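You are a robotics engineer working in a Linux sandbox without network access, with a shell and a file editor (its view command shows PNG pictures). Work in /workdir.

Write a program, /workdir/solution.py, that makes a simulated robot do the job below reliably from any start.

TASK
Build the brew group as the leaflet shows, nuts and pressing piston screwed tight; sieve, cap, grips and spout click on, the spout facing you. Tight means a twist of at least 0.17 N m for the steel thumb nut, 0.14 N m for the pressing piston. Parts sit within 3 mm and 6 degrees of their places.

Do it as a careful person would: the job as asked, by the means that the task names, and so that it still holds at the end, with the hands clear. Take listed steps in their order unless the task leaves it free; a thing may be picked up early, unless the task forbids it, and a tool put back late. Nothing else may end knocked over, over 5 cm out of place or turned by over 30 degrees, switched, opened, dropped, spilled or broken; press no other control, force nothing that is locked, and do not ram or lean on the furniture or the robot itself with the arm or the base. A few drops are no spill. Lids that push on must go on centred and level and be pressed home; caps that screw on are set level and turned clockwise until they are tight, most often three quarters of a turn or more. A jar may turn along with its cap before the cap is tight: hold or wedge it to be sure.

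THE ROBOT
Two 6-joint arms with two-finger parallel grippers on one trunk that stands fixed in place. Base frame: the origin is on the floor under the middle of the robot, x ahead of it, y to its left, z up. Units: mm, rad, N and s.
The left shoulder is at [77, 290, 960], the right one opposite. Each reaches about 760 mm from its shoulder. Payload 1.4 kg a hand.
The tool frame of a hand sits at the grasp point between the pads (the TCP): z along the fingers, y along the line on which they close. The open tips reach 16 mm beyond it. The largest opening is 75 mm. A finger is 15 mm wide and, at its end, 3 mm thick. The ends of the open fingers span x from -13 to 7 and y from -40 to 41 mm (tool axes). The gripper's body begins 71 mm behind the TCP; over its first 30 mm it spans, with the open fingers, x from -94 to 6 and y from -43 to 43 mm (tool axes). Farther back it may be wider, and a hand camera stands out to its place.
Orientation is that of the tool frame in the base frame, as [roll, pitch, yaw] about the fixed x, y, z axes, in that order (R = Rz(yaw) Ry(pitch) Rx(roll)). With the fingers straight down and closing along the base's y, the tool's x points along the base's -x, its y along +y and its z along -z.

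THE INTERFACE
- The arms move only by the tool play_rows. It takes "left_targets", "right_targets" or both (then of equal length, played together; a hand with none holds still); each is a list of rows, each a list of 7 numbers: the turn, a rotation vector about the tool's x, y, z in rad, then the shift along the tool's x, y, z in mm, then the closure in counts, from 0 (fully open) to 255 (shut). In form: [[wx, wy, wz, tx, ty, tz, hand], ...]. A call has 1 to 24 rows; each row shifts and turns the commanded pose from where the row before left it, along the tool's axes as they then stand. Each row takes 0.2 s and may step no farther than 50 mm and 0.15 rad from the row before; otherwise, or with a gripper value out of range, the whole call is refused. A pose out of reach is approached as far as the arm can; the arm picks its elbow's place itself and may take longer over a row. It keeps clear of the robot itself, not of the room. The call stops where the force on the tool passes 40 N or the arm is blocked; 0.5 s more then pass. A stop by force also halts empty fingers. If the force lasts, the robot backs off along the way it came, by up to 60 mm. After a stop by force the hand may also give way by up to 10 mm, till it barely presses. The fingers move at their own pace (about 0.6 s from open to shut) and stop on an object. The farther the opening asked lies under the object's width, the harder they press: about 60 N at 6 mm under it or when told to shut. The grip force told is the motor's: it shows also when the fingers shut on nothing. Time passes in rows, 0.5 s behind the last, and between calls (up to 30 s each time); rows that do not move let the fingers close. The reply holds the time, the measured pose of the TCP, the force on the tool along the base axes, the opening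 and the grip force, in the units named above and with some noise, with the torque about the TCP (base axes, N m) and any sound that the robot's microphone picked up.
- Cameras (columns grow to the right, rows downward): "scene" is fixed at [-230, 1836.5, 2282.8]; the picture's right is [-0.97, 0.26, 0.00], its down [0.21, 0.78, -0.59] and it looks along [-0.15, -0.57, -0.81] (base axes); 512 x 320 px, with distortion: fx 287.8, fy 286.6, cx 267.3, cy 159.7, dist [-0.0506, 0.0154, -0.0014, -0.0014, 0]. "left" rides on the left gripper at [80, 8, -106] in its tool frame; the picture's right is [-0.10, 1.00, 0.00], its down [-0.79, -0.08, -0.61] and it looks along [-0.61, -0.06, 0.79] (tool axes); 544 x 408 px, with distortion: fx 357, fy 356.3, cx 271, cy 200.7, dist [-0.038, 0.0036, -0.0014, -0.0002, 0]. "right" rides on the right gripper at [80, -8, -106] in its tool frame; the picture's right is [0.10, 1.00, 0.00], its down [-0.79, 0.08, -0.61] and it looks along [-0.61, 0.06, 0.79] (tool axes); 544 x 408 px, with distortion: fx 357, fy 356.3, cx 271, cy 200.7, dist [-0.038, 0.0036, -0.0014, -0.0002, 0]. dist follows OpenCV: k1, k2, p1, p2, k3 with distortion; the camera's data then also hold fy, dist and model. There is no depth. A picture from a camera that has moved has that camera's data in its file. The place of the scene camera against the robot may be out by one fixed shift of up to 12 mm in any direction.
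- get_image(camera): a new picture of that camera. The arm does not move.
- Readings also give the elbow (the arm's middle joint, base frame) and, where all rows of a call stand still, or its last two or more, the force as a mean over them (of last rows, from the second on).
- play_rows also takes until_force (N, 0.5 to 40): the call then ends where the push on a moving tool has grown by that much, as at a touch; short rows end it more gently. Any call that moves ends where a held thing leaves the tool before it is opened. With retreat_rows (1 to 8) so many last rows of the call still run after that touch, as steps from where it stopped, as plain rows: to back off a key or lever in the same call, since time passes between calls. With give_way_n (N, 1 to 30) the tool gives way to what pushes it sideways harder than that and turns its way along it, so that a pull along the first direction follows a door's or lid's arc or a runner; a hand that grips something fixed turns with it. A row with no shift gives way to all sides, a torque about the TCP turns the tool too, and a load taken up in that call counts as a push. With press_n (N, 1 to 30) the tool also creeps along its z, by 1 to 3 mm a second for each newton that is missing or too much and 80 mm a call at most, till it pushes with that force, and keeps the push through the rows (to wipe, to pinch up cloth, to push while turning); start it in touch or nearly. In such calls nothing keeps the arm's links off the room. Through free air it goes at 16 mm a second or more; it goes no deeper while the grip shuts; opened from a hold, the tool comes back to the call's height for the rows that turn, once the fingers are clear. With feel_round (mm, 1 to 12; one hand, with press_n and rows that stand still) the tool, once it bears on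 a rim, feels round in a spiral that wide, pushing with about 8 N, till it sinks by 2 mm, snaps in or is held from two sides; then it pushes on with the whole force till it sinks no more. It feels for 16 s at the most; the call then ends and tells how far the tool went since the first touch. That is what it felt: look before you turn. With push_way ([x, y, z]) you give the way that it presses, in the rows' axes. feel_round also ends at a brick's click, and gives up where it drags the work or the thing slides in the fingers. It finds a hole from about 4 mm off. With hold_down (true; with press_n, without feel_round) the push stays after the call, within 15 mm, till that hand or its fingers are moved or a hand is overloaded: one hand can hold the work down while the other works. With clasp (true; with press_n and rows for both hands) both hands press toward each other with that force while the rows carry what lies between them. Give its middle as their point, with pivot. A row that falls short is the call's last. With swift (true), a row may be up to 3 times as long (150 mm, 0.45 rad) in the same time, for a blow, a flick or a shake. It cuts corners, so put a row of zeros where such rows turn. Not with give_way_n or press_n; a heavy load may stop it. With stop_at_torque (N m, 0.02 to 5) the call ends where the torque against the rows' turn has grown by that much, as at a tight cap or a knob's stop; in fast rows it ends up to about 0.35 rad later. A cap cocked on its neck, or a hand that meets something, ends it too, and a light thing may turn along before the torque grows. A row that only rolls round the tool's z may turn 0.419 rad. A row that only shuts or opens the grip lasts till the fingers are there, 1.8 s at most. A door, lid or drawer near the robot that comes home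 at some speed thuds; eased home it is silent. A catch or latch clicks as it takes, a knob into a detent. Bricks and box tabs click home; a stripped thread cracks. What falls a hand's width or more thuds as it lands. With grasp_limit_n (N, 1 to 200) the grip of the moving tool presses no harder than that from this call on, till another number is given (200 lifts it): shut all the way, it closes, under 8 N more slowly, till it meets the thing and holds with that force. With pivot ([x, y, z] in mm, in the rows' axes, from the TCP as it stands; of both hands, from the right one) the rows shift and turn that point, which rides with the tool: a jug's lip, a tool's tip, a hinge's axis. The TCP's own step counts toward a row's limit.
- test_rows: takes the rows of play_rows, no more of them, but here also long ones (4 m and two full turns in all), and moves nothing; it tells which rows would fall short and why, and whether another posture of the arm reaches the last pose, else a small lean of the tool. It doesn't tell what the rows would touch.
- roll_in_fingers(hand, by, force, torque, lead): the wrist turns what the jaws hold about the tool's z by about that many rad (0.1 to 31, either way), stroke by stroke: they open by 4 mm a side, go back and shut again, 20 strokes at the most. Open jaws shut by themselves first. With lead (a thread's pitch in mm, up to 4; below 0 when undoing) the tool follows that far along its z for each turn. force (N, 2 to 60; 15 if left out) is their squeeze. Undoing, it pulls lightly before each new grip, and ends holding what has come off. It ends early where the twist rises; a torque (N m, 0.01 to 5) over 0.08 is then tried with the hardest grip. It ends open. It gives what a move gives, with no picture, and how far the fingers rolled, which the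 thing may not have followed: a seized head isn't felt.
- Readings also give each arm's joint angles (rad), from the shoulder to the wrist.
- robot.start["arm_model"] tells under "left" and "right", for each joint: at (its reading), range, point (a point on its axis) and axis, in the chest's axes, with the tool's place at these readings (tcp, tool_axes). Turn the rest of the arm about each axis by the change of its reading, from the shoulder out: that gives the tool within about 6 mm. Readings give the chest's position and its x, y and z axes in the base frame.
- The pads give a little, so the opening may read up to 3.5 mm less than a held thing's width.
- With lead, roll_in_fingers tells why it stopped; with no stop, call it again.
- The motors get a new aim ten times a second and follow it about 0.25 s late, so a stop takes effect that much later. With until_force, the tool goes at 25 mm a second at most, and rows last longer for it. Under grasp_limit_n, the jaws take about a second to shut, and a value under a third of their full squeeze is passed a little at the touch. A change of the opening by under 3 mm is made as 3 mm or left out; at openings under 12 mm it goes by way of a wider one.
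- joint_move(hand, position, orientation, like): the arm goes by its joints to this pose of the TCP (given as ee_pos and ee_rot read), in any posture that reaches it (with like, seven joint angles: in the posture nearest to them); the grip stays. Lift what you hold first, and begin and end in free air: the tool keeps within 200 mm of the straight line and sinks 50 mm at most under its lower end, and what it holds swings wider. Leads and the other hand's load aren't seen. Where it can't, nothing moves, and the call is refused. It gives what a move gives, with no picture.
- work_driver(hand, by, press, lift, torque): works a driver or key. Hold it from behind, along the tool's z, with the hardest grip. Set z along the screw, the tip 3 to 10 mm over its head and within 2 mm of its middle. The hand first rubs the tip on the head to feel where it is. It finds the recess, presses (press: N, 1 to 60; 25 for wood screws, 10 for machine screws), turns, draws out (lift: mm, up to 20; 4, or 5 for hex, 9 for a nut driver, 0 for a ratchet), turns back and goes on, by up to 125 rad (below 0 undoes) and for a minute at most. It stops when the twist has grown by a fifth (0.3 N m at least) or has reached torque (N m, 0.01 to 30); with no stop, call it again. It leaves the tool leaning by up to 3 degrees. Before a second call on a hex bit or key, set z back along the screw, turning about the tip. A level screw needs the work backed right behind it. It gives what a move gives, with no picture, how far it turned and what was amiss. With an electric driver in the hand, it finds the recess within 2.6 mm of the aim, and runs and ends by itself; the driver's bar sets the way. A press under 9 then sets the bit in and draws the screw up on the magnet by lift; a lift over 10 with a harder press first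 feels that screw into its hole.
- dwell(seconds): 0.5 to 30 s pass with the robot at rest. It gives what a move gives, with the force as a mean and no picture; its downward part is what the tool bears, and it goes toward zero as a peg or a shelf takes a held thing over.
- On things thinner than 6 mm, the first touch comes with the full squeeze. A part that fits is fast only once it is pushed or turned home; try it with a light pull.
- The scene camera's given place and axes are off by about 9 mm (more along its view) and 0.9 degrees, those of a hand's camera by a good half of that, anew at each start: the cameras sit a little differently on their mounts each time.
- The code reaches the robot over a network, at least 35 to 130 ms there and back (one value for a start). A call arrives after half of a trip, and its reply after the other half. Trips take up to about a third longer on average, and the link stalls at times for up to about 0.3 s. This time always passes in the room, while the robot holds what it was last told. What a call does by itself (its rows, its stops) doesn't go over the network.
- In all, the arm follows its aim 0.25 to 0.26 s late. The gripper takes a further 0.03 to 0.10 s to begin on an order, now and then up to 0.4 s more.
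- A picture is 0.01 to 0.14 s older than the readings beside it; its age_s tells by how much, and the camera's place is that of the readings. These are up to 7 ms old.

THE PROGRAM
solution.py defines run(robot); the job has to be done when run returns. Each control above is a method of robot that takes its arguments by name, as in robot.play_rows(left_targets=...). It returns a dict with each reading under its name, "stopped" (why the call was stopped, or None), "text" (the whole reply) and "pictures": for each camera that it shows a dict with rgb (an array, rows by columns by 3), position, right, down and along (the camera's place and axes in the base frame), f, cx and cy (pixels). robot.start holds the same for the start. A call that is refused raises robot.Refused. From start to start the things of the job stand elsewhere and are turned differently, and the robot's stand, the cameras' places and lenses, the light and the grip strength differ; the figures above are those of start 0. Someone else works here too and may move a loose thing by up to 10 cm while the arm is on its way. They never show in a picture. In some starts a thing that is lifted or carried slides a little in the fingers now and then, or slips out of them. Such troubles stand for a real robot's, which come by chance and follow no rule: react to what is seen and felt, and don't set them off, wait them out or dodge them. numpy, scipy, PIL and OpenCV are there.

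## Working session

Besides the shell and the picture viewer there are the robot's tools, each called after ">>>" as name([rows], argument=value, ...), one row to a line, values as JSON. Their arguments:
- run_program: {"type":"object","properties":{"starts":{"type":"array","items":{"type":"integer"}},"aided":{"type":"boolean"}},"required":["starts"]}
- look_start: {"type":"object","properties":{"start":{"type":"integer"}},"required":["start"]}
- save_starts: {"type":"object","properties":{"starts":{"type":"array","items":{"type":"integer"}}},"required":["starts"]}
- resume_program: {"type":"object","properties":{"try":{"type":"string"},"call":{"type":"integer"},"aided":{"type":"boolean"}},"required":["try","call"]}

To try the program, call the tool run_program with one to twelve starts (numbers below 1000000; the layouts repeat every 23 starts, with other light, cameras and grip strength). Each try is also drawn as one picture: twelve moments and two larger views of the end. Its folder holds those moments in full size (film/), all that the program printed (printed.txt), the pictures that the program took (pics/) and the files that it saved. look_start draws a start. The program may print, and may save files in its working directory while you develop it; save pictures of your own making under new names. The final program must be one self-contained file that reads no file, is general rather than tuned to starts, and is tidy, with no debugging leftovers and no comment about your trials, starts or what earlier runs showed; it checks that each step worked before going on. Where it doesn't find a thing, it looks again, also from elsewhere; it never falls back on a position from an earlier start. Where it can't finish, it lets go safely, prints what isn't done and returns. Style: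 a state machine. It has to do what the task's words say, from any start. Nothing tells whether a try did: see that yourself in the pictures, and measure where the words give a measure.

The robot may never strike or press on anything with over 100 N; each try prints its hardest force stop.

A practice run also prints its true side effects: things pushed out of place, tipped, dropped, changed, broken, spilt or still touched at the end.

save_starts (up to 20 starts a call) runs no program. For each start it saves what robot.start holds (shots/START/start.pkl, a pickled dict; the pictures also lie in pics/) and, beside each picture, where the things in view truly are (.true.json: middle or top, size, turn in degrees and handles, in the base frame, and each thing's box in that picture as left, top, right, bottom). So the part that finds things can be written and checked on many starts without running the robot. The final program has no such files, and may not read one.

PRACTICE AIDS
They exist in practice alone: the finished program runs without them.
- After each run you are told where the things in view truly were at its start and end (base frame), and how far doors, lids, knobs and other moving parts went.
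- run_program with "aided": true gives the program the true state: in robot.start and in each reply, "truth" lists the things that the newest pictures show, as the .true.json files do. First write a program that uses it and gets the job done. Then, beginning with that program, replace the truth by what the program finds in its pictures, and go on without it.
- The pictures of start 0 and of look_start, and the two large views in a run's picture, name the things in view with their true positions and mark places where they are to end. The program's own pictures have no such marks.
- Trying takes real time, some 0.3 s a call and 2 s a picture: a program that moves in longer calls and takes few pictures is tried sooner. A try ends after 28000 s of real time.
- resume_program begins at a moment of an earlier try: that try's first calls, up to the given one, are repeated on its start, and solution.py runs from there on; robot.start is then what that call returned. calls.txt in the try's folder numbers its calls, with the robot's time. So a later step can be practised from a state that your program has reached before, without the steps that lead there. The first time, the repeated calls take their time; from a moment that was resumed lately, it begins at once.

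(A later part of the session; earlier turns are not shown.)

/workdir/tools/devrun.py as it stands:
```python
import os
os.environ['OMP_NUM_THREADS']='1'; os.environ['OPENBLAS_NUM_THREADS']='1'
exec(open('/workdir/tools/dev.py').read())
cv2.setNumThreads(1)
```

```bash
cd /workdir; cat src/g_bench.py src/j_space.py src/k_grasp.py src/l_drag.py
```

```text
# ---------------------------------------------------------------- what stands on the bench

CELL = 4.0
PLAN = np.stack(np.meshgrid(np.arange(120, 900, CELL), np.arange(-640, 780, CELL), TABLE, indexing="ij"), -1)[:, :, 0]
IN_REACH = np.any([np.linalg.norm((PLAN - shoulder)[..., :2], axis=2) < 710 for shoulder in SHOULDERS.values()], 0)


def cells_of(points):
    cells = ((np.asarray(points)[..., :2] - PLAN[0, 0, :2]) / CELL).round().astype(int)
    return cells[..., 0].clip(0, PLAN.shape[0] - 1), cells[..., 1].clip(0, PLAN.shape[1] - 1)


def on_plan(values, points):
    return values[cells_of(points)]


def depth_in(mask):
    """How far inside a mask on the plan each cell lies."""
    return CELL * cv2.distanceTransform(np.uint8(mask), cv2.DIST_L2, 5)


class Bench:
    def __init__(self, boards, table, seen):
        """Takes the share of table colour and the number of views for each cell of the plan."""
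        self.boards, self.things = boards, []
        self.holders = np.concatenate([apply(board.T, HOLDERS[board.kind].cloud) for board in boards])
        between = ((PLAN[..., 1] < boards[0].T[1, 3]) & (PLAN[..., 1] > boards[1].T[1, 3])
                   & (abs(PLAN[..., 0] - np.mean([board.T[0, 3] for board in boards]) - 20) < 165))
        ours = (table > 0.6) | between | (self.ground(PLAN, 4) > TABLE)
        foreign = cv2.morphologyEx(np.uint8(~ours), cv2.MORPH_OPEN, np.ones((19, 19))) > 0
        corner = np.percentile(PLAN[~foreign], 0.5, axis=0)
        taken = foreign & (seen > 0) & (PLAN[..., 0] > corner[0] + 150) & (PLAN[..., 1] > corner[1] + 40)
        self.clutter = TABLE + taken * (35 + 2.2 * depth_in(taken)).clip(0, 330)
        self.room = depth_in(~foreign)
        self.foreign = (self.room < 10) & (self.ground(PLAN) == TABLE)

    def racked(self, kind):
        """The poses that parts of a kind have in their holders."""
        return [self.boards[0].T @ T for T in RACKED.get(kind, ())]

    def ground(self, points, margin=0.0):
        """The height of the table or board under each point."""
        over = [(abs(apply(inv(board.T), points)[..., :2]) < BOARD_HALF + margin).all(-1) for board in self.boards]
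        return np.where(np.any(over, 0), BOARD_TOP, TABLE)

    def dropped(self, kind, T):
        """The pose in which a part comes to rest on the table, boards and holders under it."""
        cloud, centre = apply(T, SOLIDS[kind].cloud), apply(T, centre_of_mass(kind))
        tops = [self.holders[near, 2].max(initial=0) for near in cKDTree(self.holders[:, :2]).query_ball_point(cloud[:, :2], 2)]
        rise = np.maximum(self.ground(cloud), tops) - cloud[:, 2]
        slope_x, slope_y, lift = linprog(Z, -((cloud - centre) * [1, 1, 0] + Z), -rise, bounds=[(-0.4, 0.4)] * 2 + [(None, None)]).x
        return pose(centre + lift * Z, rot([slope_y, -slope_x, 0])) @ pose(-centre) @ T

    def uneven(self, points, margin=3.0):
        """Whether a board's edge or a holder lies under the points."""
        step = self.ground(points, margin).max() > self.ground(points, -margin).min()
        return step or cKDTree(points[:, :2]).query(self.holders[:, :2], distance_upper_bound=margin + 2)[0].min() < np.inf


# ---------------------------------------------------------------- free space, paths and viewpoints

TRUNK = (box((-140, 152), (-450, 450), (0, 958)), box((-60, 45), (-45, 45), (0, 2000)))
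AMPLE = 20.0
HAND_CORNERS = np.r_[PALM.extremes[::4], CAMERA_ARM.pieces[1].corners, [(-94, y, -54) for y in (-45, 45)]]


def hand_pose(p, heading, pitch=0.0, lean=0.0):
    """Fingers down and their backs toward the heading, then pitched toward the heading."""
    return pose(p) @ turn(Z, heading) @ turn(X, lean) @ turn(Y, np.pi - pitch)


def parking(arm):
    return arm.joints_for(hand_pose((290, 440 * SIDE[arm.hand], 990), 0.2 * SIDE[arm.hand]))


class Space:
    """What one arm has to keep clear of."""

    def __init__(self, arm, bench, but=None, balls=(), graze=2.0):
        """Balls cover the other arm. The fingertips may graze the floor by some millimetres: the arm yields."""
        self.arm, self.bench, self.balls, self.graze = arm, bench, list(balls), graze
        clouds = [thing.cloud for thing in bench.things if thing is not but and thing is not arm.held]
        self.points = np.concatenate([bench.holders, *clouds])
        self.tree = cKDTree(self.points)

    def gap(self, solid, T, points):
        """How far a solid is from the points, up to what is ample."""
        local = apply(inv(T), points)
        local = local[(abs(local - solid.middle) < solid.half + AMPLE).all(1)]
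        return solid.distance(local).min() if len(local) else AMPLE

    def height(self, points):
        """How far the lowest of the points is above the table, the boards and the foreign things."""
        floor = on_plan(self.bench.clutter, points)
        if points[:, 2].min() < BOARD_TOP + 2 * AMPLE:
            floor = np.maximum(floor, self.bench.ground(points, 2))
        return (points[:, 2] - floor).min()

    def clearance(self, q, width=None):
        """The room round the arm, its hand and what it holds. The larger parts count as larger than they are."""
        arm, T = self.arm, self.arm.true_pose(q)
        centres, radii = arm.balls(q)
        gaps = [AMPLE, (self.tree.query(centres[5:12], distance_upper_bound=100)[0] - radii[5:12]).min() - 5,
                self.height(centres[5:12] - radii[5:12, None] * (Z - 0.7 * X))]
        gaps += [(piece.distance(centres[7:]) - radii[7:]).min() - 5 for piece in TRUNK]
        gaps += [(np.linalg.norm(centres[:, None] - c, axis=2) - radii[:, None] - r).min() - 30 for c, r in self.balls]
        if min(gaps) < 0:
            return min(gaps)
        low, high = (centres - radii[:, None])[12:].min(0) - AMPLE, (centres + radii[:, None])[12:].max(0) + AMPLE
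        points = self.points[self.points[:, 2] > low[2]]
        points = points[((points > low) & (points < high)).all(1)]
        for (solid, place), margin, graze in zip(arm.shapes(width), (0, 0, 4, 4), (self.graze, self.graze, -4, -4)):
            gaps += [self.gap(solid, T @ place, points) - margin, self.height(apply(T @ place, solid.extremes)) + graze]
        if arm.held:
            cloud = apply(T @ arm.in_hand, arm.held.solid.cloud[::3])
            gaps += [self.tree.query(cloud, distance_upper_bound=AMPLE)[0].min() - 2, self.height(cloud)]
            gaps += [(np.linalg.norm(cloud[::5, None] - c, axis=2) - r).min() for c, r in self.balls]
        return min(gaps)

    def passable(self, a, b, ends, margin):
        """Whether a straight joint path is free. Near the ends of the whole way it may be as tight as they are."""
        path = np.array(stepped(self.arm.hand, [a, b], 12, 0.08))
        for q in path[np.argsort(np.arange(len(path)) * 0.618 % 1)]:
            here = self.arm.true_pose(q)[:3, 3]
            if self.clearance(q) < min(margin, *[gap - 1.5 + 0.12 * np.linalg.norm(here - end) for end, gap in ends]):
                return False
        return True

    def over(self, q):
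        """Postures above a posture, some of them drawn back toward the shoulder."""
        T = self.arm.true_pose(q)
        back = unit((SHOULDERS[self.arm.hand] - T[:3, 3]) * [1, 1, 0])
        moves = [up * Z + inward * back for up, inward in ((35, 0), (80, 0), (40, 60), (140, 0), (110, 70), (190, 60), (190, 150))]
        moves += [-60 * T[:3, 2], (0, 90 * SIDE[self.arm.hand], 12), (60, 170 * SIDE[self.arm.hand], 90)]
        postures = self.arm.rough_joints(np.array([pose(move) @ T for move in moves]))
        postures[:, 3] = postures[:, 3].clip(-1.48, 1.48)
        return [*postures[leeway(postures) > 0.03], q - [0, 0.3, 0, 0, 0, 0]]

    def path(self, goal, patient=True):
        """A free way from where the arm is to a goal, or None. Where the usual postures fail, random ones join them."""
        ends, home = np.array([self.arm.q, goal]), parking(self.arm)
        nodes = [*ends, *self.over(ends[0]), *self.over(goal), *[np.r_[q[0], home[1:]] for q in ends]]
        for count in (0, 60, 150) if patient else (0,):
            moves = RANDOM.normal(0, 50, (count, 3)) + 40 * Z
            scattered = [self.arm.rough_joints(pose(move) @ self.arm.true_pose(q)) for move in moves for q in ends]
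            nodes += [q for q in scattered if leeway(q) > 0.05 and self.clearance(q) > 6][:count // 3]
            if (way := self.shortest(np.array(nodes), 5 if count else 12)) is not None:
                return way
        return None

    def shortest(self, nodes, margin):
        """The shortest free way from the first posture to the second, or None."""
        ends = [(self.arm.true_pose(q)[:3, 3], self.clearance(q)) for q in nodes[:2]]
        lengths = np.linalg.norm((nodes[:, None] - nodes) * [4, 4, 3, 2, 2, 1], axis=2) + 0.2
        ways, done = [(0.0, 0.0, [0])], set()
        while ways:
            _, length, way = heapq.heappop(ways)
            if way[-1] in done or len(way) > 1 and not self.passable(*nodes[way[-2:]], ends, margin):
                continue
            if way[-1] == 1:
                return nodes[way[1:]]
            done.add(way[-1])
            for k in set(range(len(nodes))) - done:
                heapq.heappush(ways, (length + lengths[way[-1], k] + lengths[k, 1] * (k != 1), length + lengths[way[-1], k], way + [k]))
        return None

    def viewpoint(self, points, distance, cameras=(), elevation=50, screens=()):
        """A posture from which the hand's camera sees the points well, and from another side than other cameras."""
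        arm, middle = self.arm, points.mean(0)
        sight = unit([0, -0.14, 1])
        options = np.array(list(itertools.product(range(-165, 180, 15), range(-30, 55, 10), (1, 1.2, 1.5, 1.9))))
        poses = np.array([hand_pose(middle, heading * DEG, pitch * DEG) @ pose(-apply(arm.mount, scale * distance * sight))
                          for heading, pitch, scale in options])
        postures, eyes = arm.rough_joints(poses), (poses @ arm.mount)[:, :3, 3]
        costs = 1.5 * np.log(options[:, 2]) + abs(60 - options[:, 1] - elevation) / 90 + 0.05 * abs(postures[:, 5])
        for camera in cameras:
            costs += 1.5 * (unit(eyes - middle) @ unit(camera[:3, 3] - middle)) ** 4
        best = np.inf, None
        for k in np.argsort(costs):
            if costs[k] < best[0] and leeway(postures[k] - [0, 0, 0.1, 0, 0, 0]) > 0.07 and self.clearance(postures[k], WIDEST) > 14:
                hidden = View(None, [Link(pose(eyes[k]))], screens).hidden(points).mean()
                best = min(best, (costs[k] + 2 * hidden, postures[k]), key=first)
        return best


# ---------------------------------------------------------------- grasps

HOLDS = {  # where the fingers may close on a part: point, direction, width, how far the tips reach past, and a cost
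    "ejector piston": [((0, 0, 41.5), X, 29.5, 3.5, 0), ((0, 0, 31.6), X, 37.6, 6, 0.3)],
    "locking pin": [((0, 0, 53), X, 13.9, 2, 0), ((0, 0, 50), X, 13.9, -0.5, 0.4), ((0, 0, 30.1), Z, 60.2, 3, 2)],
    "piston ring": [((0, 0, 3), X, 41, 4, 0), ((0, 0, 4), X, 41, 2.5, 0.5)],
    "sieve": [((0, 0, 4), X, 37.8, 3.5, 0), ((0, 0, 4), X, 37.8, 2, 0.5)],
    "cylinder": [((0, 0, 41), Y, 52, 7, 0), ((0, 0, 26), Y, 47.1, 6, 0.7)],
    "spring": [((0, 0, 50), X, 13.4, 6, 0), ((0, 0, 42), X, 13.4, 4, 0.5)],
    "side frame": [((0, 0, 94), Y, 51.8, 10, 0.3), ((0, 0, 80), Y, 51.8, 1.5, 1)] + [((0, y, 96), X, 5.8, 4, 0) for y in (-19, 19)],
    "head plate": [((x, 0, 6.5), Y, 57.5, 4, abs(x) / 40) for x in (0, -25, 25, -50, 50)]
    + [((x, 0, 5.5), X, 58, 2, 2) for x in (-47, 47)] + [((x, 0, 11), X, 6, 2, 2.5) for x in (-TAB_X, TAB_X)],
    "thumb nut": [((0, 0, 10), X, 24.6, 4, 0)],
    "pressing piston": [((0, 0, 52), X, 27.8, 7, 0), ((0, 0, 27.7), X, 46, 6, 1.5)],
    "plunger": [((0, 0, 26), X, 11.8, 4, 0), ((0, 0, 22), X, 11.8, 3, 0.5), ((0, 0, 15), Z, 30, 3, 2)],
    "cap": [((0, 0, 8), X, 23.9, 5, 0)],
    "spout": [((0, 0, 10), X, 15.8, 6, 0), ((0, -12, 14.1), Y, 39.8, 2.5, 1)],
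    "grip": [((0, 0, 7.3), Y, 30, 4, 0), ((0, 0, 7.3), X, 14, 4, 0.3)],
}
Grasp = collections.namedtuple("Grasp", "T width cost")
Move = collections.namedtuple("Move", "cost arm grasp pick opening goal")


@functools.cache
def grasps(kind):
    """The tool poses, in a part's frame, that hold it with nothing but the pads touching."""
    found, tilts = [], np.arange(-180, 180, 6 if kind == "locking pin" else 10) * DEG
    for point, axis, width, depth, cost in HOLDS[kind]:
        down = X if axis[2] else -Z
        for sign, tilt in itertools.product((1, -1) if kind in NOT_ROUND or axis[2] else (1,), tilts):
            T = pose(point, np.c_[np.cross(sign * axis, down), sign * axis, down]) @ turn(Y, tilt) @ shift(0.2 * depth - 1, 0, depth - TIP)
            cloud = apply(inv(T), SOLIDS[kind].cloud)
            margin = np.where(abs(cloud[:, 1]) > width / 2 + 1.2, 1.8, -0.4)
            fingers = min((FINGERS["left", s].distance(cloud - s * width / 2 * Y) - margin).min() for s in (1, -1))
            if fingers > 0 and cloud[cloud[:, 0] < 110, 2].min() > -56:
                found.append(Grasp(T, width, cost))
    return found


def alike(kind, T):
    """All the poses in which a part lies just as it does at T."""
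    if kind not in NOT_ROUND:
        T = T @ turn(Z, np.arctan2(T[2, 1], T[2, 0]) + np.pi / 2)
    poses = T @ symmetries(kind)
    if kind in EITHER_WAY_UP:
        poses = np.concatenate([poses, poses @ shift(z=2 * SOLIDS[kind].middle[2]) @ turn(X, np.pi)])
    return poses


def steady_rests(kind, now):
    """The rests to lay a part down in, none worse than its present one, each in the ways that differ to the fingers."""
    found = []
    for rest in rests(kind):
        rolls = kind not in NOT_ROUND and abs(rest[2, 2]) < 0.99
        steady = sum(falls_back(kind, rest, turn(axis, 7 * DEG) @ rest) for axis in (X, Y, -X, -Y)) >= 3
        if (steady or rolls) and lean_of(kind, rest) < lean_of(kind, now) + 20 * DEG:
            found += list(alike(kind, rest)[::1 if kind in NOT_ROUND else 12 if rolls else 24])
    return found


def strain(arm, tools, ways):
    """How awkward tool poses are for an arm that also has to get away from them along the ways; inf where it cannot."""
    postures = arm.rough_joints(tools)
    spare = np.min([leeway(postures)] + [leeway(arm.rough_joints(pose(way) @ tools)) + 0.03 for way in ways], 0)
    lowest = (tools[..., 2, :3] @ HAND_CORNERS.T).min(-1) + tools[..., 2, 3]
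    cost = (3 * (0.25 - spare).clip(0) + 0.08 * postures[..., 5] ** 2 + 0.3 * postures[..., 4] ** 2
            + 0.6 * np.arccos(-tools[..., 2, 2].clip(-1, 1)) ** 2 + 3 * tools[..., 2, 1] ** 2)
    return np.where((spare > 0.08) & (lowest > TABLE + 4) & (abs(tools[..., 2, 1]) < 0.5), cost, np.inf)


def tightness(space, tool, way, width):
    """The least clearance along a straight way from a tool pose."""
    least = AMPLE
    for share in np.linspace(0, 1, int(np.linalg.norm(way) / 18) + 2):
        least = min(least, space.clearance(space.arm.rough_joints(pose(share * way) @ tool), width))
        if least < 0:
            break
    return least


def cheapest(costs, surcharge, limit=np.inf, most=40):
    """The least cost and its index, where a surcharge that takes time to reckon is added as needed."""
    best = limit, None
    for k in np.argsort(costs)[:most]:
        if costs[k] < best[0] - 0.05:
            best = min(best, (costs[k] + surcharge(k), k), key=first)
    return best if best[1] is not None else (np.inf, None)


class Handling:
    """The ways in which the arms can take one part and bring it to its seat, or to a better place on the bench."""

    def __init__(self, arms, bench, thing, step, seat, bold=False):
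        """Bold picks may be a little askew, and may come down on a board's edge. A part in hand keeps its grasp."""
        self.bench, self.thing, self.kind, self.grasps = bench, thing, thing.kind, grasps(thing.kind)
        if holders := [arm for arm in arms if arm.held is thing]:
            arms, self.grasps = holders, [Grasp(inv(arm.in_hand), arm.width + 1, 0) for arm in holders]
        self.holds = np.array([grasp.T for grasp in self.grasps])[:, None]
        self.spaces = {arm: Space(arm, bench, thing, graze=9 if bold else 0.5) for arm in arms}
        self.pairs = list(itertools.product(arms, range(len(self.grasps))))
        self.way_in = (step.depth + 22 - 12 * seat[2, 2]) * seat[:3, 2]
        askew = [pose(thing.middle) @ turn(Z, yaw * DEG) @ pose(-thing.middle) for yaw in ((0, -12, 12) if bold else (0,))]
        self.picks = np.concatenate([T @ alike(self.kind, thing.T) for T in askew]) @ self.holds
        self.places = seat @ symmetries(self.kind) @ self.holds
        own = np.array([[grasp.cost] for grasp in self.grasps])
        tilt = np.arccos(-self.places[..., 2, 2].clip(-1, 1))
        self.pick_strain = {arm: own if arm.held else strain(arm, self.picks, [LIFT * Z]) + own for arm in arms}
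        self.place_strain = {arm: strain(arm, self.places, [self.way_in]) + step.fuss * tilt ** 2 for arm in arms}
        self.pick, self.place = functools.cache(self.pick), functools.cache(self.place)

    def opening(self, arm, tool, width):
        """A surcharge for a tight spot, and how wide to open the fingers there."""
        best, space = (np.inf, 0), self.spaces[arm]
        if arm.held:
            return 0, width
        if min(space.gap(solid, tool @ T, space.points) for spare in (0, 3) for solid, T in arm.shapes(width + 2 * spare)[:2]) < 0.5:
            return best
        for spare in (10, 6, 3.5):
            opening = min(width + 2 * spare, WIDEST)
            gap = tightness(space, tool, LIFT * Z, opening)
            best = min(best, (0.2 * max(5 - gap, 0) + 0.08 * (10 - spare) if gap > 0.5 else np.inf, opening))
            if gap > 4 or gap < -8:
                break
        return best

    def pick(self, arm, g):
        return cheapest(self.pick_strain[arm][g], lambda k: self.opening(arm, self.picks[g, k], self.grasps[g].width)[0])

    def place(self, arm, g):
        def surcharge(k):
            gap = min(tightness(self.spaces[arm], self.places[g, k], self.way_in, self.grasps[g].width + spare)
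                      for spare in (0, 2 * LET_GO))
            return 0.2 * max(6 - gap, 0) if gap > 0.5 else np.inf
        return cheapest(self.place_strain[arm][g], surcharge)

    def move(self, cost, arm, g, goal):
        tool = self.picks[g, self.pick(arm, g)[1]]
        return Move(cost, arm, self.grasps[g], tool, self.opening(arm, tool, self.grasps[g].width)[1], goal)

    def to_seat(self):
        """The best move straight to the seat, or None. Its goal is counted from the seat."""
        least = np.array([self.pick_strain[arm][g].min() + self.place_strain[arm][g].min() for arm, g in self.pairs])
        cost, k = cheapest(least, lambda k: self.pick(*self.pairs[k])[0] + self.place(*self.pairs[k])[0] - least[k])
        if k is None:
            return None
        arm, g = self.pairs[k]
        return self.move(cost, arm, g, symmetries(self.kind)[self.place(arm, g)[1]])

    def free_spots(self, allowed):
        """Level places with room round them: one handy for each arm, and one between them."""
        bench, radius = self.bench, self.thing.solid.radius
        taken = np.zeros(PLAN.shape[:2], bool)
        taken[cells_of(next(iter(self.spaces.values())).points)] = True
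        ground = bench.ground(PLAN)
        level = np.maximum(depth_in(ground > TABLE), depth_in(ground == TABLE))
        room = np.minimum(depth_in(~taken), bench.room - 10) - radius
        worth = np.where(allowed & (level > radius + 8) & (room > 12), 5 * room.clip(None, 50), -np.inf)
        for anchor in ((430, 290), (430, -270), (400, 0)):
            cell = np.unravel_index((worth - np.linalg.norm(PLAN[..., :2] - anchor, axis=2)).argmax(), worth.shape)
            if np.isfinite(worth[cell]):
                yield np.r_[PLAN[cell][:2], ground[cell]]

    def prospects(self, poses):
        """What it would cost to bring the part to its seat from each of the poses; where it cannot be, how it leans."""
        tools = np.array([alike(self.kind, T) for T in poses])[:, None] @ self.holds
        own = np.array([grasp.cost for grasp in self.grasps])
        costs = [strain(arm, tools, [LIFT * Z]).min(2) + own + [self.place(arm, g)[0] for g in range(len(own))]
                 for arm in self.spaces]
        return np.minimum(np.min(costs, (0, 2)), 12 + 4 * lean_of(self.kind, poses[0]))

    def to_bench(self, allowed=True):
        """The best move to a place on the bench, or None. A part may be let go tilted where it drops into its rest."""
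        options, extremes = [], self.thing.solid.extremes
        for spot, rest in itertools.product(self.free_spots(allowed), steady_rests(self.kind, self.thing.T)):
            poses = np.array([standing(*spot, yaw) @ rest for yaw in np.arange(0, 360, 20) * DEG])
            round_ = self.kind not in NOT_ROUND and abs(rest[2, 2]) > 0.99
            after = np.resize(self.prospects(poses[:1] if round_ else poses), len(poses)) + 0.5 * lean_of(self.kind, rest)
            for arm, g in self.pairs:
                least, axis = self.pick_strain[arm][g].min(), (rest @ self.grasps[g].T)[:3, 1]
                for tilt in (0, -10, 10, -20, 20, -30, 30) if np.isfinite(least) and abs(axis[2]) < 0.5 else ():
                    tipped = turn(unit(axis * [1, 1, 0]), tilt * DEG) @ rest
                    if tilt == 0 or falls_back(self.kind, rest, turn(unit(axis * [1, 1, 0]), 1.4 * tilt * DEG) @ rest):
                        goals = poses @ inv(rest) @ shift(z=-apply(tipped, extremes)[:, 2].min()) @ tipped
                        costs = least + after + strain(arm, goals @ self.grasps[g].T, [LIFT * Z]) + abs(tilt) / 60
                        options += [(costs[k], arm, g, goals[k]) for k in np.argsort(costs)[:4] if np.isfinite(costs[k])]

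        def surcharge(k):
            _, arm, g, goal = options[k]
            extra = self.pick(arm, g)[0] - self.pick_strain[arm][g].min()
            if np.isfinite(extra):
                gap = tightness(self.spaces[arm], goal @ self.grasps[g].T, LIFT * Z, min(self.grasps[g].width + 16, WIDEST))
                extra += 0.2 * max(4 - gap, 0) if gap > 0.5 else np.inf
            return extra

        cost, k = cheapest(np.array([option[0] for option in options]), surcharge, most=600)
        return None if k is None else self.move(cost, *options[k][1:])


# ---------------------------------------------------------------- sliding the base by its rods

FRICTION_ARM = 68.0  # the mean lever of the friction under the base
BASE_RIM = np.array([(x, y, 0) for x in np.linspace(-92, 92, 9) for y in np.linspace(-62, 62, 7) if abs(x) == 92 or abs(y) == 62])


def dragged(T, side, pull):
    """Where the base comes to when one of its rods is pulled a straight way."""
    for _ in range(4):
        turned = side * ROD_X * (pull @ T[:3, 1]) / (ROD_X ** 2 + FRICTION_ARM ** 2)
        T = pose(pull / 4) @ T @ shift(side * ROD_X) @ turn(Z, turned / 4) @ shift(-side * ROD_X)
    return T


def base_error(T, goal, room):
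    twist = offset(goal, T)
    crowding = (16 - on_plan(room, apply(T, BASE_RIM))).clip(0)
    return np.linalg.norm(twist * [1, 1, 0, 0, 0, 130]) + 0.3 * crowding.max() ** 2 + 0.5 * crowding.sum()


def pulls(T, goal, side, room, count=2):
    """A few pulls at one rod that bring the base nearer to its goal, and the poses after each."""
    found = []
    for _ in range(count):
        options = [length * np.array([np.cos(a), np.sin(a), 0]) for length in (42, 28, 17, 9, 4) for a in np.arange(0, 360, 15) * DEG]
        pull = min(options, key=lambda pull: base_error(dragged(T, side, pull), goal, room))
        if not found or base_error(dragged(T, side, pull), goal, room) < base_error(T, goal, room) - 3:
            T = dragged(T, side, pull)
            found.append((pull, T))
    return found


def rod_grasp(arms, bench, base, side, way):
    """The cost, arm and tool pose for holding a rod all along some pulls."""
    start, spaces, moved = base.T, [], np.zeros(3)
    for pull, T in [(0, start)] + way:
        base.T, moved = T, moved + pull
        spaces.append((pose(moved), {arm: Space(arm, bench) for arm in arms}))
    base.T = start
    options = list(itertools.product((62, 72, 84), range(-90, 91, 15), (35, 45, 55)))
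    tools = np.array([hand_pose(apply(start, (side * ROD_X, 0, z)), heading * DEG, pitch * DEG) @ shift(3, 0, -5) for z, heading, pitch in options])
    costs = np.concatenate([strain(arm, tools, [moved, 30 * Z]) + np.array(options)[:, 0] / 30 for arm in arms])

    def surcharge(k):
        arm, tool = arms[k // len(tools)], tools[k % len(tools)]
        gap = min(tightness(space[arm], move @ tool, -LIFT * tool[:3, 2], 36) for move, space in spaces)
        return 0.15 * max(12 - gap, 0) if gap > 3 else np.inf

    cost, k = cheapest(costs, surcharge, most=120)
    return None if k is None else (cost, arms[k // len(tools)], tools[k % len(tools)])
```

```bash
cd /workdir; cat src/h_eyes.py src/i_find.py; cat fitm/ba1.py
```

```text
# ---------------------------------------------------------------- pictures from the hands, and calibration

MODEL_NOISE = np.diag(sigmas(0.6, 0.15) ** 2)
COLOURS = {  # weights of the terms in colour_terms
    "table": (18.2, -70.8, 44.8, -2.8, 208.7, 70.9, -8.9, -100.2, -35.8, -0.8),
    "wood": (-0.8, 77.6, -77.9, -13.6, -206.0, -29.4, -6.7, -53.7, 13.2, 5.3),
    "light": (5.6, 50.7, 65.5, 8.6, -115.4, -121.6, -32.8, -1.2, -27.9, -3.9),
    "dark": (-0.5, 19.8, -6.3, 7.0, -129.4, -131.5, -22.9, -24.9, 19.2, 1.0),
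    "green": (-12.2, -104.6, -133.4, 9.6, 116.2, 147.5, 9.5, -10.4, 25.4, -0.9),
    "orange": (15.3, -50.5, -12.8, -17.8, -10.9, -59.7, 51.6, 44.8, 21.6, 2.4),
    "brown": (-24.7, 135.5, 48.4, 7.4, -23.2, 21.3, -32.2, 3.4, -17.4, 1.2),
    "brass": (11.6, -42.2, -17.4, -6.5, -42.9, 106.2, 21.5, 105.0, -14.2, -2.7),
    "blue": (-3.6, -15.2, 51.5, 6.1, 36.1, -150.5, 6.5, 39.0, 35.7, -0.3),
    "red": (-8.9, -0.4, 37.8, 2.0, 166.7, 146.8, 14.3, -2.0, -19.8, -1.3),
}


def colour_features(picture):
    """Red and blue against green, and brightness, all on a log scale."""
    return cv2.transform(np.log(picture.smooth + 8), np.array([[1, -1, 0], [0, -1, 1], [0.3, 0.5, 0.2]]))


def colour_terms(picture, tint):
    u, v, light = cv2.split(colour_features(picture) - np.float32([*tint, 0]))
    d = 6 - light
    u, v = u / d, v / d
    return np.stack([np.ones_like(u), u, v, d, u * u, u * v, u * d, v * v, v * d, d * d])


def table_tint(pictures):
    """The colour of the table as one camera renders it: the greenest dense cluster of hues."""
    colours = np.concatenate([colour_features(picture)[::6, ::6].reshape(-1, 3) for picture in pictures])
    hues = colours[colours[:, 2] > 4.6, :2]
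    tint = np.median(hues[hues[:, 0] <= np.percentile(hues[:, 0], 25)], 0)
    for _ in range(3):
        tint = np.median(hues[(abs(hues - tint) < [0.025, 0.07]).all(1)], 0)
    return tint


class Shot:
    """A picture with the state of the arm that took it."""

    def __init__(self, picture, arm):
        self.picture, self.arm, self.bent, self.width = picture, arm, arm.bent, arm.width
        self.locate()

    def locate(self):
        """Takes up the arm's latest calibration."""
        self.tool = self.arm.true_pose(self.bent)
        self.camera = self.tool @ self.arm.mount

    def view(self, shown, tool=None):
        tool = tool or Link(self.tool)
        fingers = [Shown(solid, [tool, Link(T)], 0) for solid, T in self.arm.shapes(self.width)[:3]]
        return View(self.picture, [tool, Link(self.arm.mount)], [*shown, *fingers])

    def screens(self, things, point, radius):
        """Those of the things that may hide some of a ball from the camera."""
        line = np.linspace(point, self.camera[:3, 3], 30)
        return [thing.shown(0) for thing in things
                if np.linalg.norm(line - thing.middle, axis=1).min() < thing.solid.radius + radius]

    def free(self):
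        """One where the hand does not cover the picture, else zero."""
        free = np.ones((self.picture.height, self.picture.width), np.uint8)
        for solid, T in self.arm.shapes(self.width)[:3]:
            for piece in solid.pieces:
                if isinstance(piece, Hull):
                    pixels = self.picture.project(apply(inv(self.arm.mount) @ T, piece.corners))
                    cv2.fillConvexPoly(free, cv2.convexHull(pixels.round().astype(np.int32)), 0)
        return cv2.erode(free, np.ones((7, 7)), borderValue=0)

    def palette(self):
        odds = np.tensordot(np.float32(list(COLOURS.values())), colour_terms(self.picture, self.arm.tint), 1)
        odds = np.exp((odds - odds.max(0)).clip(-20))
        return dict(zip(COLOURS, (odds * (255 / odds.sum(0))).astype(np.uint8) * self.free))

    def colours(self, *names):
        """For each pixel, how likely it has one of these colours."""
        return sum(self.palette[name] for name in names) / np.float32(255)

    def colours_at(self, pixels, names):
        return sum(self.picture.sample(pixels, self.palette[name]) / 255 for name in names)

    def pixels(self, points):
        return self.picture.project(apply(inv(self.camera).astype(np.float32), np.float32(points)))

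    def floor_points(self, step):
        """Where the rays of a coarse grid of pixels meet the level of the table."""
        pixels = np.stack(np.meshgrid(*[np.arange(step / 2 - 0.5, size, step) for size in self.free.shape[::-1]]), -1)
        rays, eye = self.picture.rays(pixels) @ self.camera[:3, :3].T, self.camera[:3, 3]
        return (eye + rays * (TABLE - eye[2]) / rays[:, 2:].clip(None, -0.01)).reshape(*pixels.shape[:2], 3)

    def uncovered(self, things):
        """One where neither the hand nor one of the things covers the picture."""
        free = self.free.copy()
        for thing in things:
            pixels = self.pixels(apply(thing.T, thing.solid.cloud))
            columns, rows = pixels[self.picture.inside(pixels)].round().astype(int).T
            if len(rows):
                dots = np.ones_like(free)
                dots[rows, columns] = 0
                free &= cv2.erode(dots, None, iterations=1 + int(750 / np.linalg.norm(self.camera[:3, 3] - thing.middle)))
        return free

    def at(self, points, image):
        """What an image of this shot holds at points of the room; its rim stands for all that is out of view."""
        return self.picture.sample(self.pixels(points), image)


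class ColourPicture:
    """A picture in which the only edges are those from some colours, inside, to others, outside."""

    def __init__(self, shot, inside, outside):
        self.picture, self.masks = shot.picture, np.dstack([shot.colours(*inside), shot.colours(*outside)])

    def __getattr__(self, name):
        return getattr(self.picture, name)

    def nearest_edges(self, pixels, normals, reach):
        steps = np.arange(-reach - 6, reach + 7)
        masks = cv2.blur(self.sample(pixels[:, None] + steps[:, None] * normals[:, None], self.masks), (13, 1))
        worth = masks[:, :-12, 0] * masks[:, 12:, 1]
        return steps[6 + worth.argmax(1)], (2 * worth.max(1) - 0.7).clip(0, 1)


def fit_mount(arm, shots):
    """Finds where the camera sits on its hand from the outline of the fingers."""
    nominal = nominal_mount(arm.hand)
    outlines = [(shot.picture, *finger_outline(arm.hand, shot.width)) for shot in shots]

    def traced(picture, points, tangents, mount):
        pixels, onward = picture.project(apply(inv(mount), [points, points + 0.05 * tangents]))
        return pixels, unit((onward - pixels)[:, ::-1] * [1, -1])

    span = np.arange(-12, 12.1, 1.5)
    shifts, scores = np.array(list(itertools.product(span, span, 1.6 * span))), 0
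    for picture, points, tangents in outlines:
        field = picture.sample(picture.project(apply(inv(nominal), points) - shifts[:, None]), picture.field(3))
        scores = scores + (field * doubled(traced(picture, points, tangents, nominal)[1])).sum((1, 2))
    mount = nominal @ pose(shifts[scores.argmax()])
    for reach in (8, 6, 4, 3, 2, 1.5, 1.5):
        normal = np.diag(sigmas((3, 3, 6), 0.3) ** -2)
        pull = normal @ offset(mount, nominal)
        for outline in outlines:
            pixels, normals = traced(*outline, mount)
            miss, clear = outline[0].nearest_edges(pixels, normals, reach)
            J = np.array([((traced(*outline, nudge(mount, 1e-4 * e))[0] - pixels) * normals).sum(1) for e in np.eye(6)]) / 1e-4
            weighted = J * outline[0].inside(pixels) * clear ** 2 / (1 + (miss / (0.4 * reach)) ** 2)
            normal, pull = normal + weighted @ J.T, pull + weighted @ miss
        mount = nudge(mount, np.linalg.solve(normal, pull))
    arm.mount = mount


def colour_plan(shots, name):
    """For each cell of the plan, the share of the pictures that show a colour there, and their number."""
    seen = sum(shot.at(PLAN, shot.free) for shot in shots)
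    return sum(shot.at(PLAN, shot.colours(name)) for shot in shots) / (seen + 0.3), seen


def rough_boards(shots):
    """Where the two boards lie, to a few centimetres."""
    (wood, _), (table, _) = colour_plan(shots, "wood"), colour_plan(shots, "table")
    score = cv2.blur(wood - 3 * table, (67, 73)) + 3 * cv2.blur(table, (93, 97))
    score[(PLAN[..., 0] < 340) | (PLAN[..., 0] > 620)] = -9
    boards = []
    for kind, low, high in (("parts board", 150, 520), ("fittings board", -420, -40)):
        band = np.where((PLAN[..., 1] > low) & (PLAN[..., 1] < high), score, -9)
        boards.append(Thing(kind, pose(PLAN.reshape(-1, 3)[band.argmax()])))
    return boards


class Sighting:
    """Where one picture puts the hand against a landmark, and how surely."""

    def __init__(self, shot, landmark, others, reaches, picture=None):
        self.shot, self.landmark = shot, landmark
        tool, item = Link(shot.tool, sigmas(8, 3)), landmark.shown()
        view = shot.view([item] + [thing.shown(0) for thing in others if thing is not landmark], tool)
        view.picture = picture or shot.picture
        fit([view], reaches, 200)
        self.support, self.count = view.support(item)
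        self.tool = inv(landmark.T) @ tool.T
        self.weight = np.linalg.inv(np.linalg.cholesky(tool.covariance * reaches[-1] ** 2 + MODEL_NOISE))


def calibrate(arms, sightings):
    """Adjusts the arms' errors and the landmarks' places until they agree with the sightings."""
    landmarks = {sighting.landmark: sighting.landmark.T for sighting in sightings}
    groups = [[sighting for sighting in sightings if sighting.shot.arm is arm] for arm in arms]
    start = np.ravel([(arm.errors - ERROR_MEAN) / ERROR_SPREAD for arm in arms])

    def misses(x):
        for (landmark, T), move in zip(landmarks.items(), x[len(start):].reshape(-1, 3)):
            landmark.T = T @ standing(50 * move[0], 50 * move[1], 0, 0.2 * move[2])
        found = [x]
        for arm, group, errors in zip(arms, groups, x[:len(start)].reshape(len(arms), -1)):
            arm.calibrate(ERROR_MEAN + errors * ERROR_SPREAD)
            if group:
                twists = offset([s.landmark.T @ s.tool for s in group], arm.true_pose(np.array([s.shot.bent for s in group])))
                found += [s.weight @ twist for s, twist in zip(group, twists)]
        return np.concatenate(found)

    misses(least_squares(misses, np.r_[start, np.zeros(3 * len(landmarks))], loss="soft_l1", f_scale=2, ftol=1e-4).x)


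# ---------------------------------------------------------------- finding things

LYING_FLAT, LYING_ANYHOW = sigmas((5, 5, 0.1), (0.1, 0.1, 12)), sigmas((5, 5, 2), (8, 8, 12))
FOUND = 0.42  # the likeness from which a match counts
IN_HOLDER = sigmas((2, 2, 0.1), 1)


def painted(kind, points):
    """Which points of a part bear its telling colour."""
    return points[:, 2] > (31 if kind == "locking pin" else -1)


@functools.cache
def probes(kind, count=48):
    """Points spread evenly over a part's coloured faces."""
    cloud = SOLIDS[kind].cloud[painted(kind, SOLIDS[kind].cloud)]
    chosen, gaps = [], np.linalg.norm(cloud - cloud.mean(0), axis=1) + 1000
    for _ in range(count):
        chosen.append(cloud[gaps.argmax()])
        gaps = np.minimum(gaps, np.linalg.norm(cloud - chosen[-1], axis=1))
    return np.array(chosen)


def lean_of(kind, T):
    lean = angle_between(T[:3, 2], Z)
    return min(lean, np.pi - lean) if kind in EITHER_WAY_UP else lean


def likeness(kind, shot, view, item):
    """How well a picture bears out a fitted part (0 to 1), and the number of edge points that tell."""
    edges = view.edges(item, 200)
    if len(edges[0]) < 10:
        return 0.0, 0
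    _, pixels, normals = view.traced(item, edges)
    miss, clear = shot.picture.nearest_edges(pixels, normals, 2)
    on_edge = np.average(clear * np.exp(-(miss / 1.2) ** 2), weights=np.where(edges[3], 1, 0.4))
    rim = edges[3] & painted(kind, edges[0])
    if kind == "thumb nut":  # its flank mirrors what lies round it
        rim &= (edges[0] - item.solid.middle) @ chained(item.links)[2, :3] > 2.5
    eye = apply(inv(chained(item.links)), chained(view.camera)[:3, 3])
    beside = edges[0] + 1.5 * edges[2]
    rim[rim] = ~item.solid.hides((2 * beside - eye)[rim], eye)
    inside, outside = shot.colours_at([pixels - 2 * normals, pixels + 2.5 * normals], PAINT[kind])
    return (on_edge + ((inside - outside) * rim).sum() / (rim.sum() + 3)) / 2, len(pixels)


def mean_likeness(kind, item, shots, views):
    scores, counts = np.transpose([likeness(kind, shot, view, item) for shot, view in zip(shots, views)])
    return scores @ counts / (counts.sum() + 3)


def fit_anew(kind, item, shots, views, spread):
    """Fits the second link of an item again from scattered starts, all else held. Tells whether that was clearly better."""
    anchor, link, *rest = item.links
    best = mean_likeness(kind, item, shots, views) + 0.04, None
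    for twist in RANDOM.normal(0, spread, (6 if best[0] > 0.6 else 24, 6)):
        trial = Shown(item.solid, [Link(anchor.T), Link(nudge(link.prior, twist), 4 * np.linalg.inv(link.information)), *rest])
        alone = [View(view.picture, [Link(chained(view.camera))], [trial] + view.in_front_of(item)) for view in views]
        fit(alone, (9, 7, 5, 3, 2, 1.5), 120)
        best = max(best, (mean_likeness(kind, trial, shots, alone), trial.links[1].T), key=first)
    if best[1] is not None:
        trace('  anew', kind, best[0], offset(link.T, best[1]) * [1, 1, 1, 57, 57, 57])
        link.T = link.prior = best[1]
    return best[1] is not None


def fit_thing(kind, T, shots, others, spread, reaches=(6, 5, 4, 3, 2, 1.5), riders=()):
    """Fits a part near a pose to some pictures, with the things that ride on it. Gives its likeness and pose."""
    middle, things = apply(T, SOLIDS[kind].middle), [Thing(kind, np.eye(4)), *riders]
    place = Link(pose(middle), spread)
    items = [Shown(thing.solid, [place, Link(pose(-middle) @ T @ thing.T)]) for thing in things]
    views = [shot.view(items + shot.screens(others, middle, SOLIDS[kind].radius), Link(shot.tool, sigmas(0.25, 0.02)))
             for shot in shots]
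    fit(views, reaches, 160)
    scores, counts, distances = np.transpose([(*likeness(thing.kind, shot, view, item), np.linalg.norm(shot.camera[:3, 3] - middle))
                                              for shot, view in zip(shots, views) for thing, item in zip(things, items)])
    counts *= (300 / distances) ** 2
    return scores @ counts / (counts.sum() + 10), chained(items[0].links)


def fit_by_colour(kind, T, shots):
    """Draws a large part from afar onto the outline of its colour."""
    item = Shown(SOLIDS[kind], [Link(pose(T[:3, 3]), LYING_FLAT), Link(pose(R=T[:3, :3]))])
    views = [shot.view([item]) for shot in shots]
    for shot, view in zip(shots, views):
        view.picture = ColourPicture(shot, PAINT[kind], ["table", "wood"])
    fit(views, (30, 30, 20, 20, 12, 12, 7), 160)
    return chained(item.links)


def label_contrast(T, shots):
    """How much print the pictures show where the base, in this pose, has its label."""
    points = apply(T, list(itertools.product(np.arange(-80, -12.0), (-55, -53, -51, -49), [10.4])))
    contrasts = []
    for shot in shots:
        seen = (shot.at(points, shot.free) > 0) & ~shot.view([Thing("base", T).shown()]).hidden(points)
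        if seen.mean() > 0.4:
            grey = shot.at(points[seen], shot.picture.smooth).mean(1)
            contrasts.append(np.ptp(np.percentile(grey, (20, 80))) / grey.mean())
    return np.median(contrasts) if contrasts else 0.1


def refit_base(T, shots, others, riders):
    """Likeness and pose of the base near a pose."""
    starts = [fit_by_colour("base", T, shots), *[T @ turn(Z, yaw * DEG) for yaw in (0, -9, 9)]]
    return max((fit_thing("base", T, shots, others, LYING_FLAT, (12, 9, 7, 5, 3, 2, 1.5), riders) for T in starts), key=first)


class Search:
    """Looks for things in a set of pictures: by their colours first, then by their edges."""

    def __init__(self, bench, shots, known):
        self.bench, self.shots, self.known = bench, shots, list(known)
        self.free = {shot: shot.uncovered(known) & ~on_plan(bench.foreign, shot.floor_points(4)).repeat(4, 0).repeat(4, 1)
                     for shot in shots}
        self.votes = {}

    def add(self, thing):
        self.known.append(thing)
        for shot in self.shots:
            self.free[shot] &= shot.uncovered([thing])

    def evidence(self, points, shots):
        """The share of the pictures that show the colour sought at each point."""
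        votes = sum(np.float32(shot.at(points, self.votes[shot])) for shot in shots)
        return votes[..., 0] / (votes[..., 1] + 75)

    def best_shots(self, point, radius, most):
        """Near and clear views of a place, from different sides."""
        points = point + 0.5 * radius * np.array(list(itertools.product((-1, 0, 1), (-1, 0, 1), [0])))
        ways = np.array([shot.camera[:3, 3] - point for shot in self.shots])
        worth = np.array([shot.at(points, self.free[shot]).mean() for shot in self.shots]) / np.linalg.norm(ways, axis=1)
        chosen = []
        while len(chosen) < most and worth.max() > 1 / 1500:
            chosen.append(worth.argmax())
            worth *= (0.5 + np.linalg.norm(unit(ways) - unit(ways[chosen[-1]]), axis=1)).clip(0, 1)
            worth[chosen] = 0
        return [self.shots[k] for k in chosen]

    def spots(self, kind, count, near, within):
        """Where the colour of a part is densest."""
        solid, ground = SOLIDS[kind], self.bench.ground(PLAN)[..., None] - TABLE
        size = np.ptp(solid.extremes, axis=0)
        levels = [self.evidence(PLAN + (ground + z) * Z, self.shots) for z in np.arange(7, np.clip(size[2], 8, 60), 13)]
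        density = cv2.GaussianBlur(sum(np.power(levels, 3)), (0, 0), np.sort(size)[1] / 3 / CELL)
        density[self.bench.foreign | ~IN_REACH | (np.linalg.norm(PLAN[..., :2] - near[:2], axis=2) > within)] = 0
        for _ in range(count):
            peak = np.unravel_index(density.argmax(), density.shape)
            if density[peak] > 0.015:
                yield PLAN[peak] + ground[peak] * Z
            density[np.linalg.norm(PLAN - PLAN[peak], axis=2) < solid.radius + 10] = 0

    def best_cover(self, kind, T, reach, yaws, shots):
        """Of the poses round T, the one that covers most of the colour sought."""
        points = apply(T, probes(kind))
        centre, span = points.mean(0), np.linspace(-reach, reach, 5)
        moves = np.array([shift(x, y) @ pose(centre) for x in span for y in span])[:, None]
        moves = (moves @ np.array([turn(Z, yaw * DEG) @ pose(-centre) for yaw in yaws])).reshape(-1, 4, 4)
        cover = (self.evidence(points @ moves[:, :3, :3].transpose(0, 2, 1) + moves[:, None, :3, 3], shots) ** 2).mean(1)
        return cover.max(), moves[cover.argmax()] @ T

    def guesses(self, kind, spot, shots):
        """The likeliest poses near a spot, over all the ways that a part can lie."""
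        radius, found = SOLIDS[kind].radius, []
        around = spot + radius * np.array(list(itertools.product(*[np.linspace(-0.6, 0.6, 9)] * 2, [0])))
        levels = np.arange(self.bench.ground(around).min(), 757, 7.7) if self.bench.uneven(around) else spot[2:]
        for rest in rests(kind):
            yaws = np.arange(0, 360 / len(symmetries(kind)) if abs(rest[2, 2]) > 0.99 else 360, 15)
            centred = pose((spot - apply(rest, probes(kind)).mean(0)) * [1, 1, 0]) @ rest
            for sector, level in itertools.product(np.array_split(yaws, -(-len(yaws) // 12)), levels):
                _, T = self.best_cover(kind, shift(z=level) @ centred, 3 + radius / 4, sector, shots)
                cover, T = self.best_cover(kind, T, 1 + radius / 12, (-5, 0, 5), shots)
                found.append((cover * (1 - 0.06 * lean_of(kind, T)), T))
        found.sort(key=first, reverse=True)
        return [T for cover, T in found[:6] if cover > max(0.06, 0.75 * found[0][0])]

    def fitted(self, kind, T, shots):
        """A guess fitted as it lies flat, or as it leans where there is something to lean on."""
        reaches = (6, 5, 4, 3, 2, 1.5)
        if SOLIDS[kind].radius > 50:
            T, reaches = fit_by_colour(kind, T, shots), (9, 7) + reaches
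        score, T = fit_thing(kind, T, shots, self.known, LYING_FLAT, reaches)
        points = apply(T, SOLIDS[kind].cloud)
        if kind != "base" and self.bench.uneven(points):
            aside = [0 * X, 5 * X, -5 * X, 5 * Y, -5 * Y] if SOLIDS[kind].radius > 50 else [0 * X]
            starts = [T] + [self.bench.dropped(kind, pose(move) @ T) for move in aside]
            leaning = max((fit_thing(kind, T, shots, self.known, LYING_ANYHOW, (6, 6) + reaches) for T in starts), key=first)
            score, T = leaning if leaning[0] > score + 0.03 else (score, T)
        elif abs(points[:, 2].min() - self.bench.ground(points).min()) > 4:
            score -= 0.3
        return score - 0.03 * lean_of(kind, T) * (kind != "locking pin"), T

    def find(self, kind, near=np.zeros(3), within=2000, thorough=False):
        """The likeness and pose of the best match for a part. A thorough search starts many fits round each guess."""
        self.votes = {shot: np.dstack([sum(shot.palette[name] for name in PAINT[kind]) * free, 255 * free])
                      for shot, free in self.free.items()}
        best = 0.0, None
        for T in self.bench.racked(kind):
            middle = apply(T, SOLIDS[kind].middle)
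            shots = self.best_shots(middle, SOLIDS[kind].radius, 4)
            vacant = all(np.linalg.norm(thing.middle - middle) > 15 for thing in self.known)
            if shots and vacant and np.linalg.norm((middle - near)[:2]) < within:
                score, T = fit_thing(kind, T, shots, self.known, IN_HOLDER)
                best = max(best, (score + 0.15, T), key=first)
        for spot in self.spots(kind, 3 if thorough else 7, near, within) if best[0] < 0.55 else ():
            shots = self.best_shots(spot + SOLIDS[kind].radius / 3 * Z, SOLIDS[kind].radius, 4)
            guesses = self.guesses(kind, spot, shots) if shots else []
            if thorough:
                jolts = RANDOM.normal(0, [SOLIDS[kind].radius / 12] * 2 + [0, 7 * DEG], (12, 4))
                guesses = [pose(spot) @ standing(*jolt) @ pose(-spot) @ T for jolt, T in zip(jolts, itertools.cycle(guesses))]
            fits = [self.fitted(kind, T, shots) for T in guesses]
            trace('     ', kind, spot, len(shots), [(round(s, 2), round(lean_of(kind, T) / DEG)) for s, T in fits], level=2)
            best = max([best, *fits], key=first)
            if best[0] > 0.6:
                break
        return best if thorough or best[0] > FOUND else max(best, self.find(kind, near, within, True), key=first)


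exec(open('/workdir/tools/devrun.py').read())
def holders(P):
    y=lambda k:P[k]
    return Solid([tube(6.5,P['tr'],8,P['th'],shift(-105,-95)),box((P['kx']-4,P['kx']+4),(-43,-27),(8,P['kh']))]
        +[box((P['px']-6,P['px']+6),(-35+s*P['py']-1.5,-35+s*P['py']+1.5),(8,P['ph'])) for s in (1,-1)]
        +[p for y in (30,100) for p in (box((-105-P['bw'],-105+P['bw']),(y-P['bl'],y+P['bl']),(8,P['bh'])),rod(P['dr'],8,P['dh'],shift(-105,y)))]
        +[rod(4,8,28,shift(-15,y)) for y in (25,85)]
        +[box((90-P['fl'],90+P['fl']),(y+s*P['fy']-P['fw'],y+s*P['fy']+P['fw']),(8,P['fh'])) for y in (-70,20) for s in (1,-1)])
def holders2(P):
    return Solid([tube(6.5,P['tr'],8,P['th'],shift(P['tx'],P['ty'])),rod(P['rr'],8,P['rh'],shift(P['rx'],P['ry']))]+[box((P['x0'],P['x1']),(y-P['w'],y+P['w']),(8,P['h'])) for y in (P['y0'],P['y1'])])
def scene(run):
    cks=sorted(int(f[-8:-4]) for f in glob.glob(f'/workdir/runs/{run}/ck*.pkl')); w=ck(run,cks[1]).worker; shots=run_shots(run,w.arms)
    B=[Link(b.T,sigmas((3,3,.01),(.001,.001,1))) for b in w.bench.boards]
    items=[Shown(BOARD,[l]) for l in B]; H=[Shown(HOLDERS[b.kind],[l]) for b,l in zip(w.bench.boards,B)]
    views=[]
    for s in shots:
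        occ=[t.shown(0) for t in ck(run,max(c for c in cks if c<=max(s.n,cks[1]))).worker.bench.things]; best=None
        occ=[o for o in occ if s.picture.inside(s.pixels(apply(o.links[0].T,o.solid.extremes))).any()]
        for dz in (0,-4,4):
            tool=Link(s.tool,sigmas(5,1)); tool.T=shift(z=dz)@tool.T; v=s.view(items+H+occ,tool); fit([v],(8,6,4,3,2,1.5),200)
            sc=np.array([v.support(i) for i in items+H]); n=sc[:,1].sum(); sc=sc[:,0]@sc[:,1]/(n+10)
            if best is None or sc>best[0]: best=sc,n,v
            if sc>0.62 or n<40: break
        if best[0]>0.45 and best[1]>60: best[2].shot=s; best[2].sc=best[0]; views.append(best[2])
    return w,B,items,H,views,len(shots)
if __name__=='__main__' and sys.argv[1]=='h':
    w,B,items,H,views,n=scene('023_start16'); print(len(views),n)
    P=dict(tr=12,th=27,kx=-77,kh=12.6,px=-116,py=8,ph=11,bw=4,bl=21,bh=15,dr=14,dh=17,fl=18,fy=6.5,fw=3,fh=30)
    fit_params(holders,P,list(P),views,[H[0]],(4,3,3,2,2,1.5,1.5),3)
    P=dict(tr=12,th=17,tx=-60,ty=100,rr=4,rh=15,rx=-65,ry=-25,x0=75,x1=130,w=4,h=17,y0=-21,y1=91)
    fit_params(holders2,P,list(P),views,[H[1]],(5,4,3,2,2,1.5,1.5),3)
    pick=[v for v in views if v.shot.n==357]+sorted(views,key=lambda v:-v.support(H[1])[1]/np.linalg.norm(v.shot.camera[:3,3]-B[1].T[:3,3]))[:1]
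    sheet([overlay(v,sc=1.6) for v in pick],2)
```

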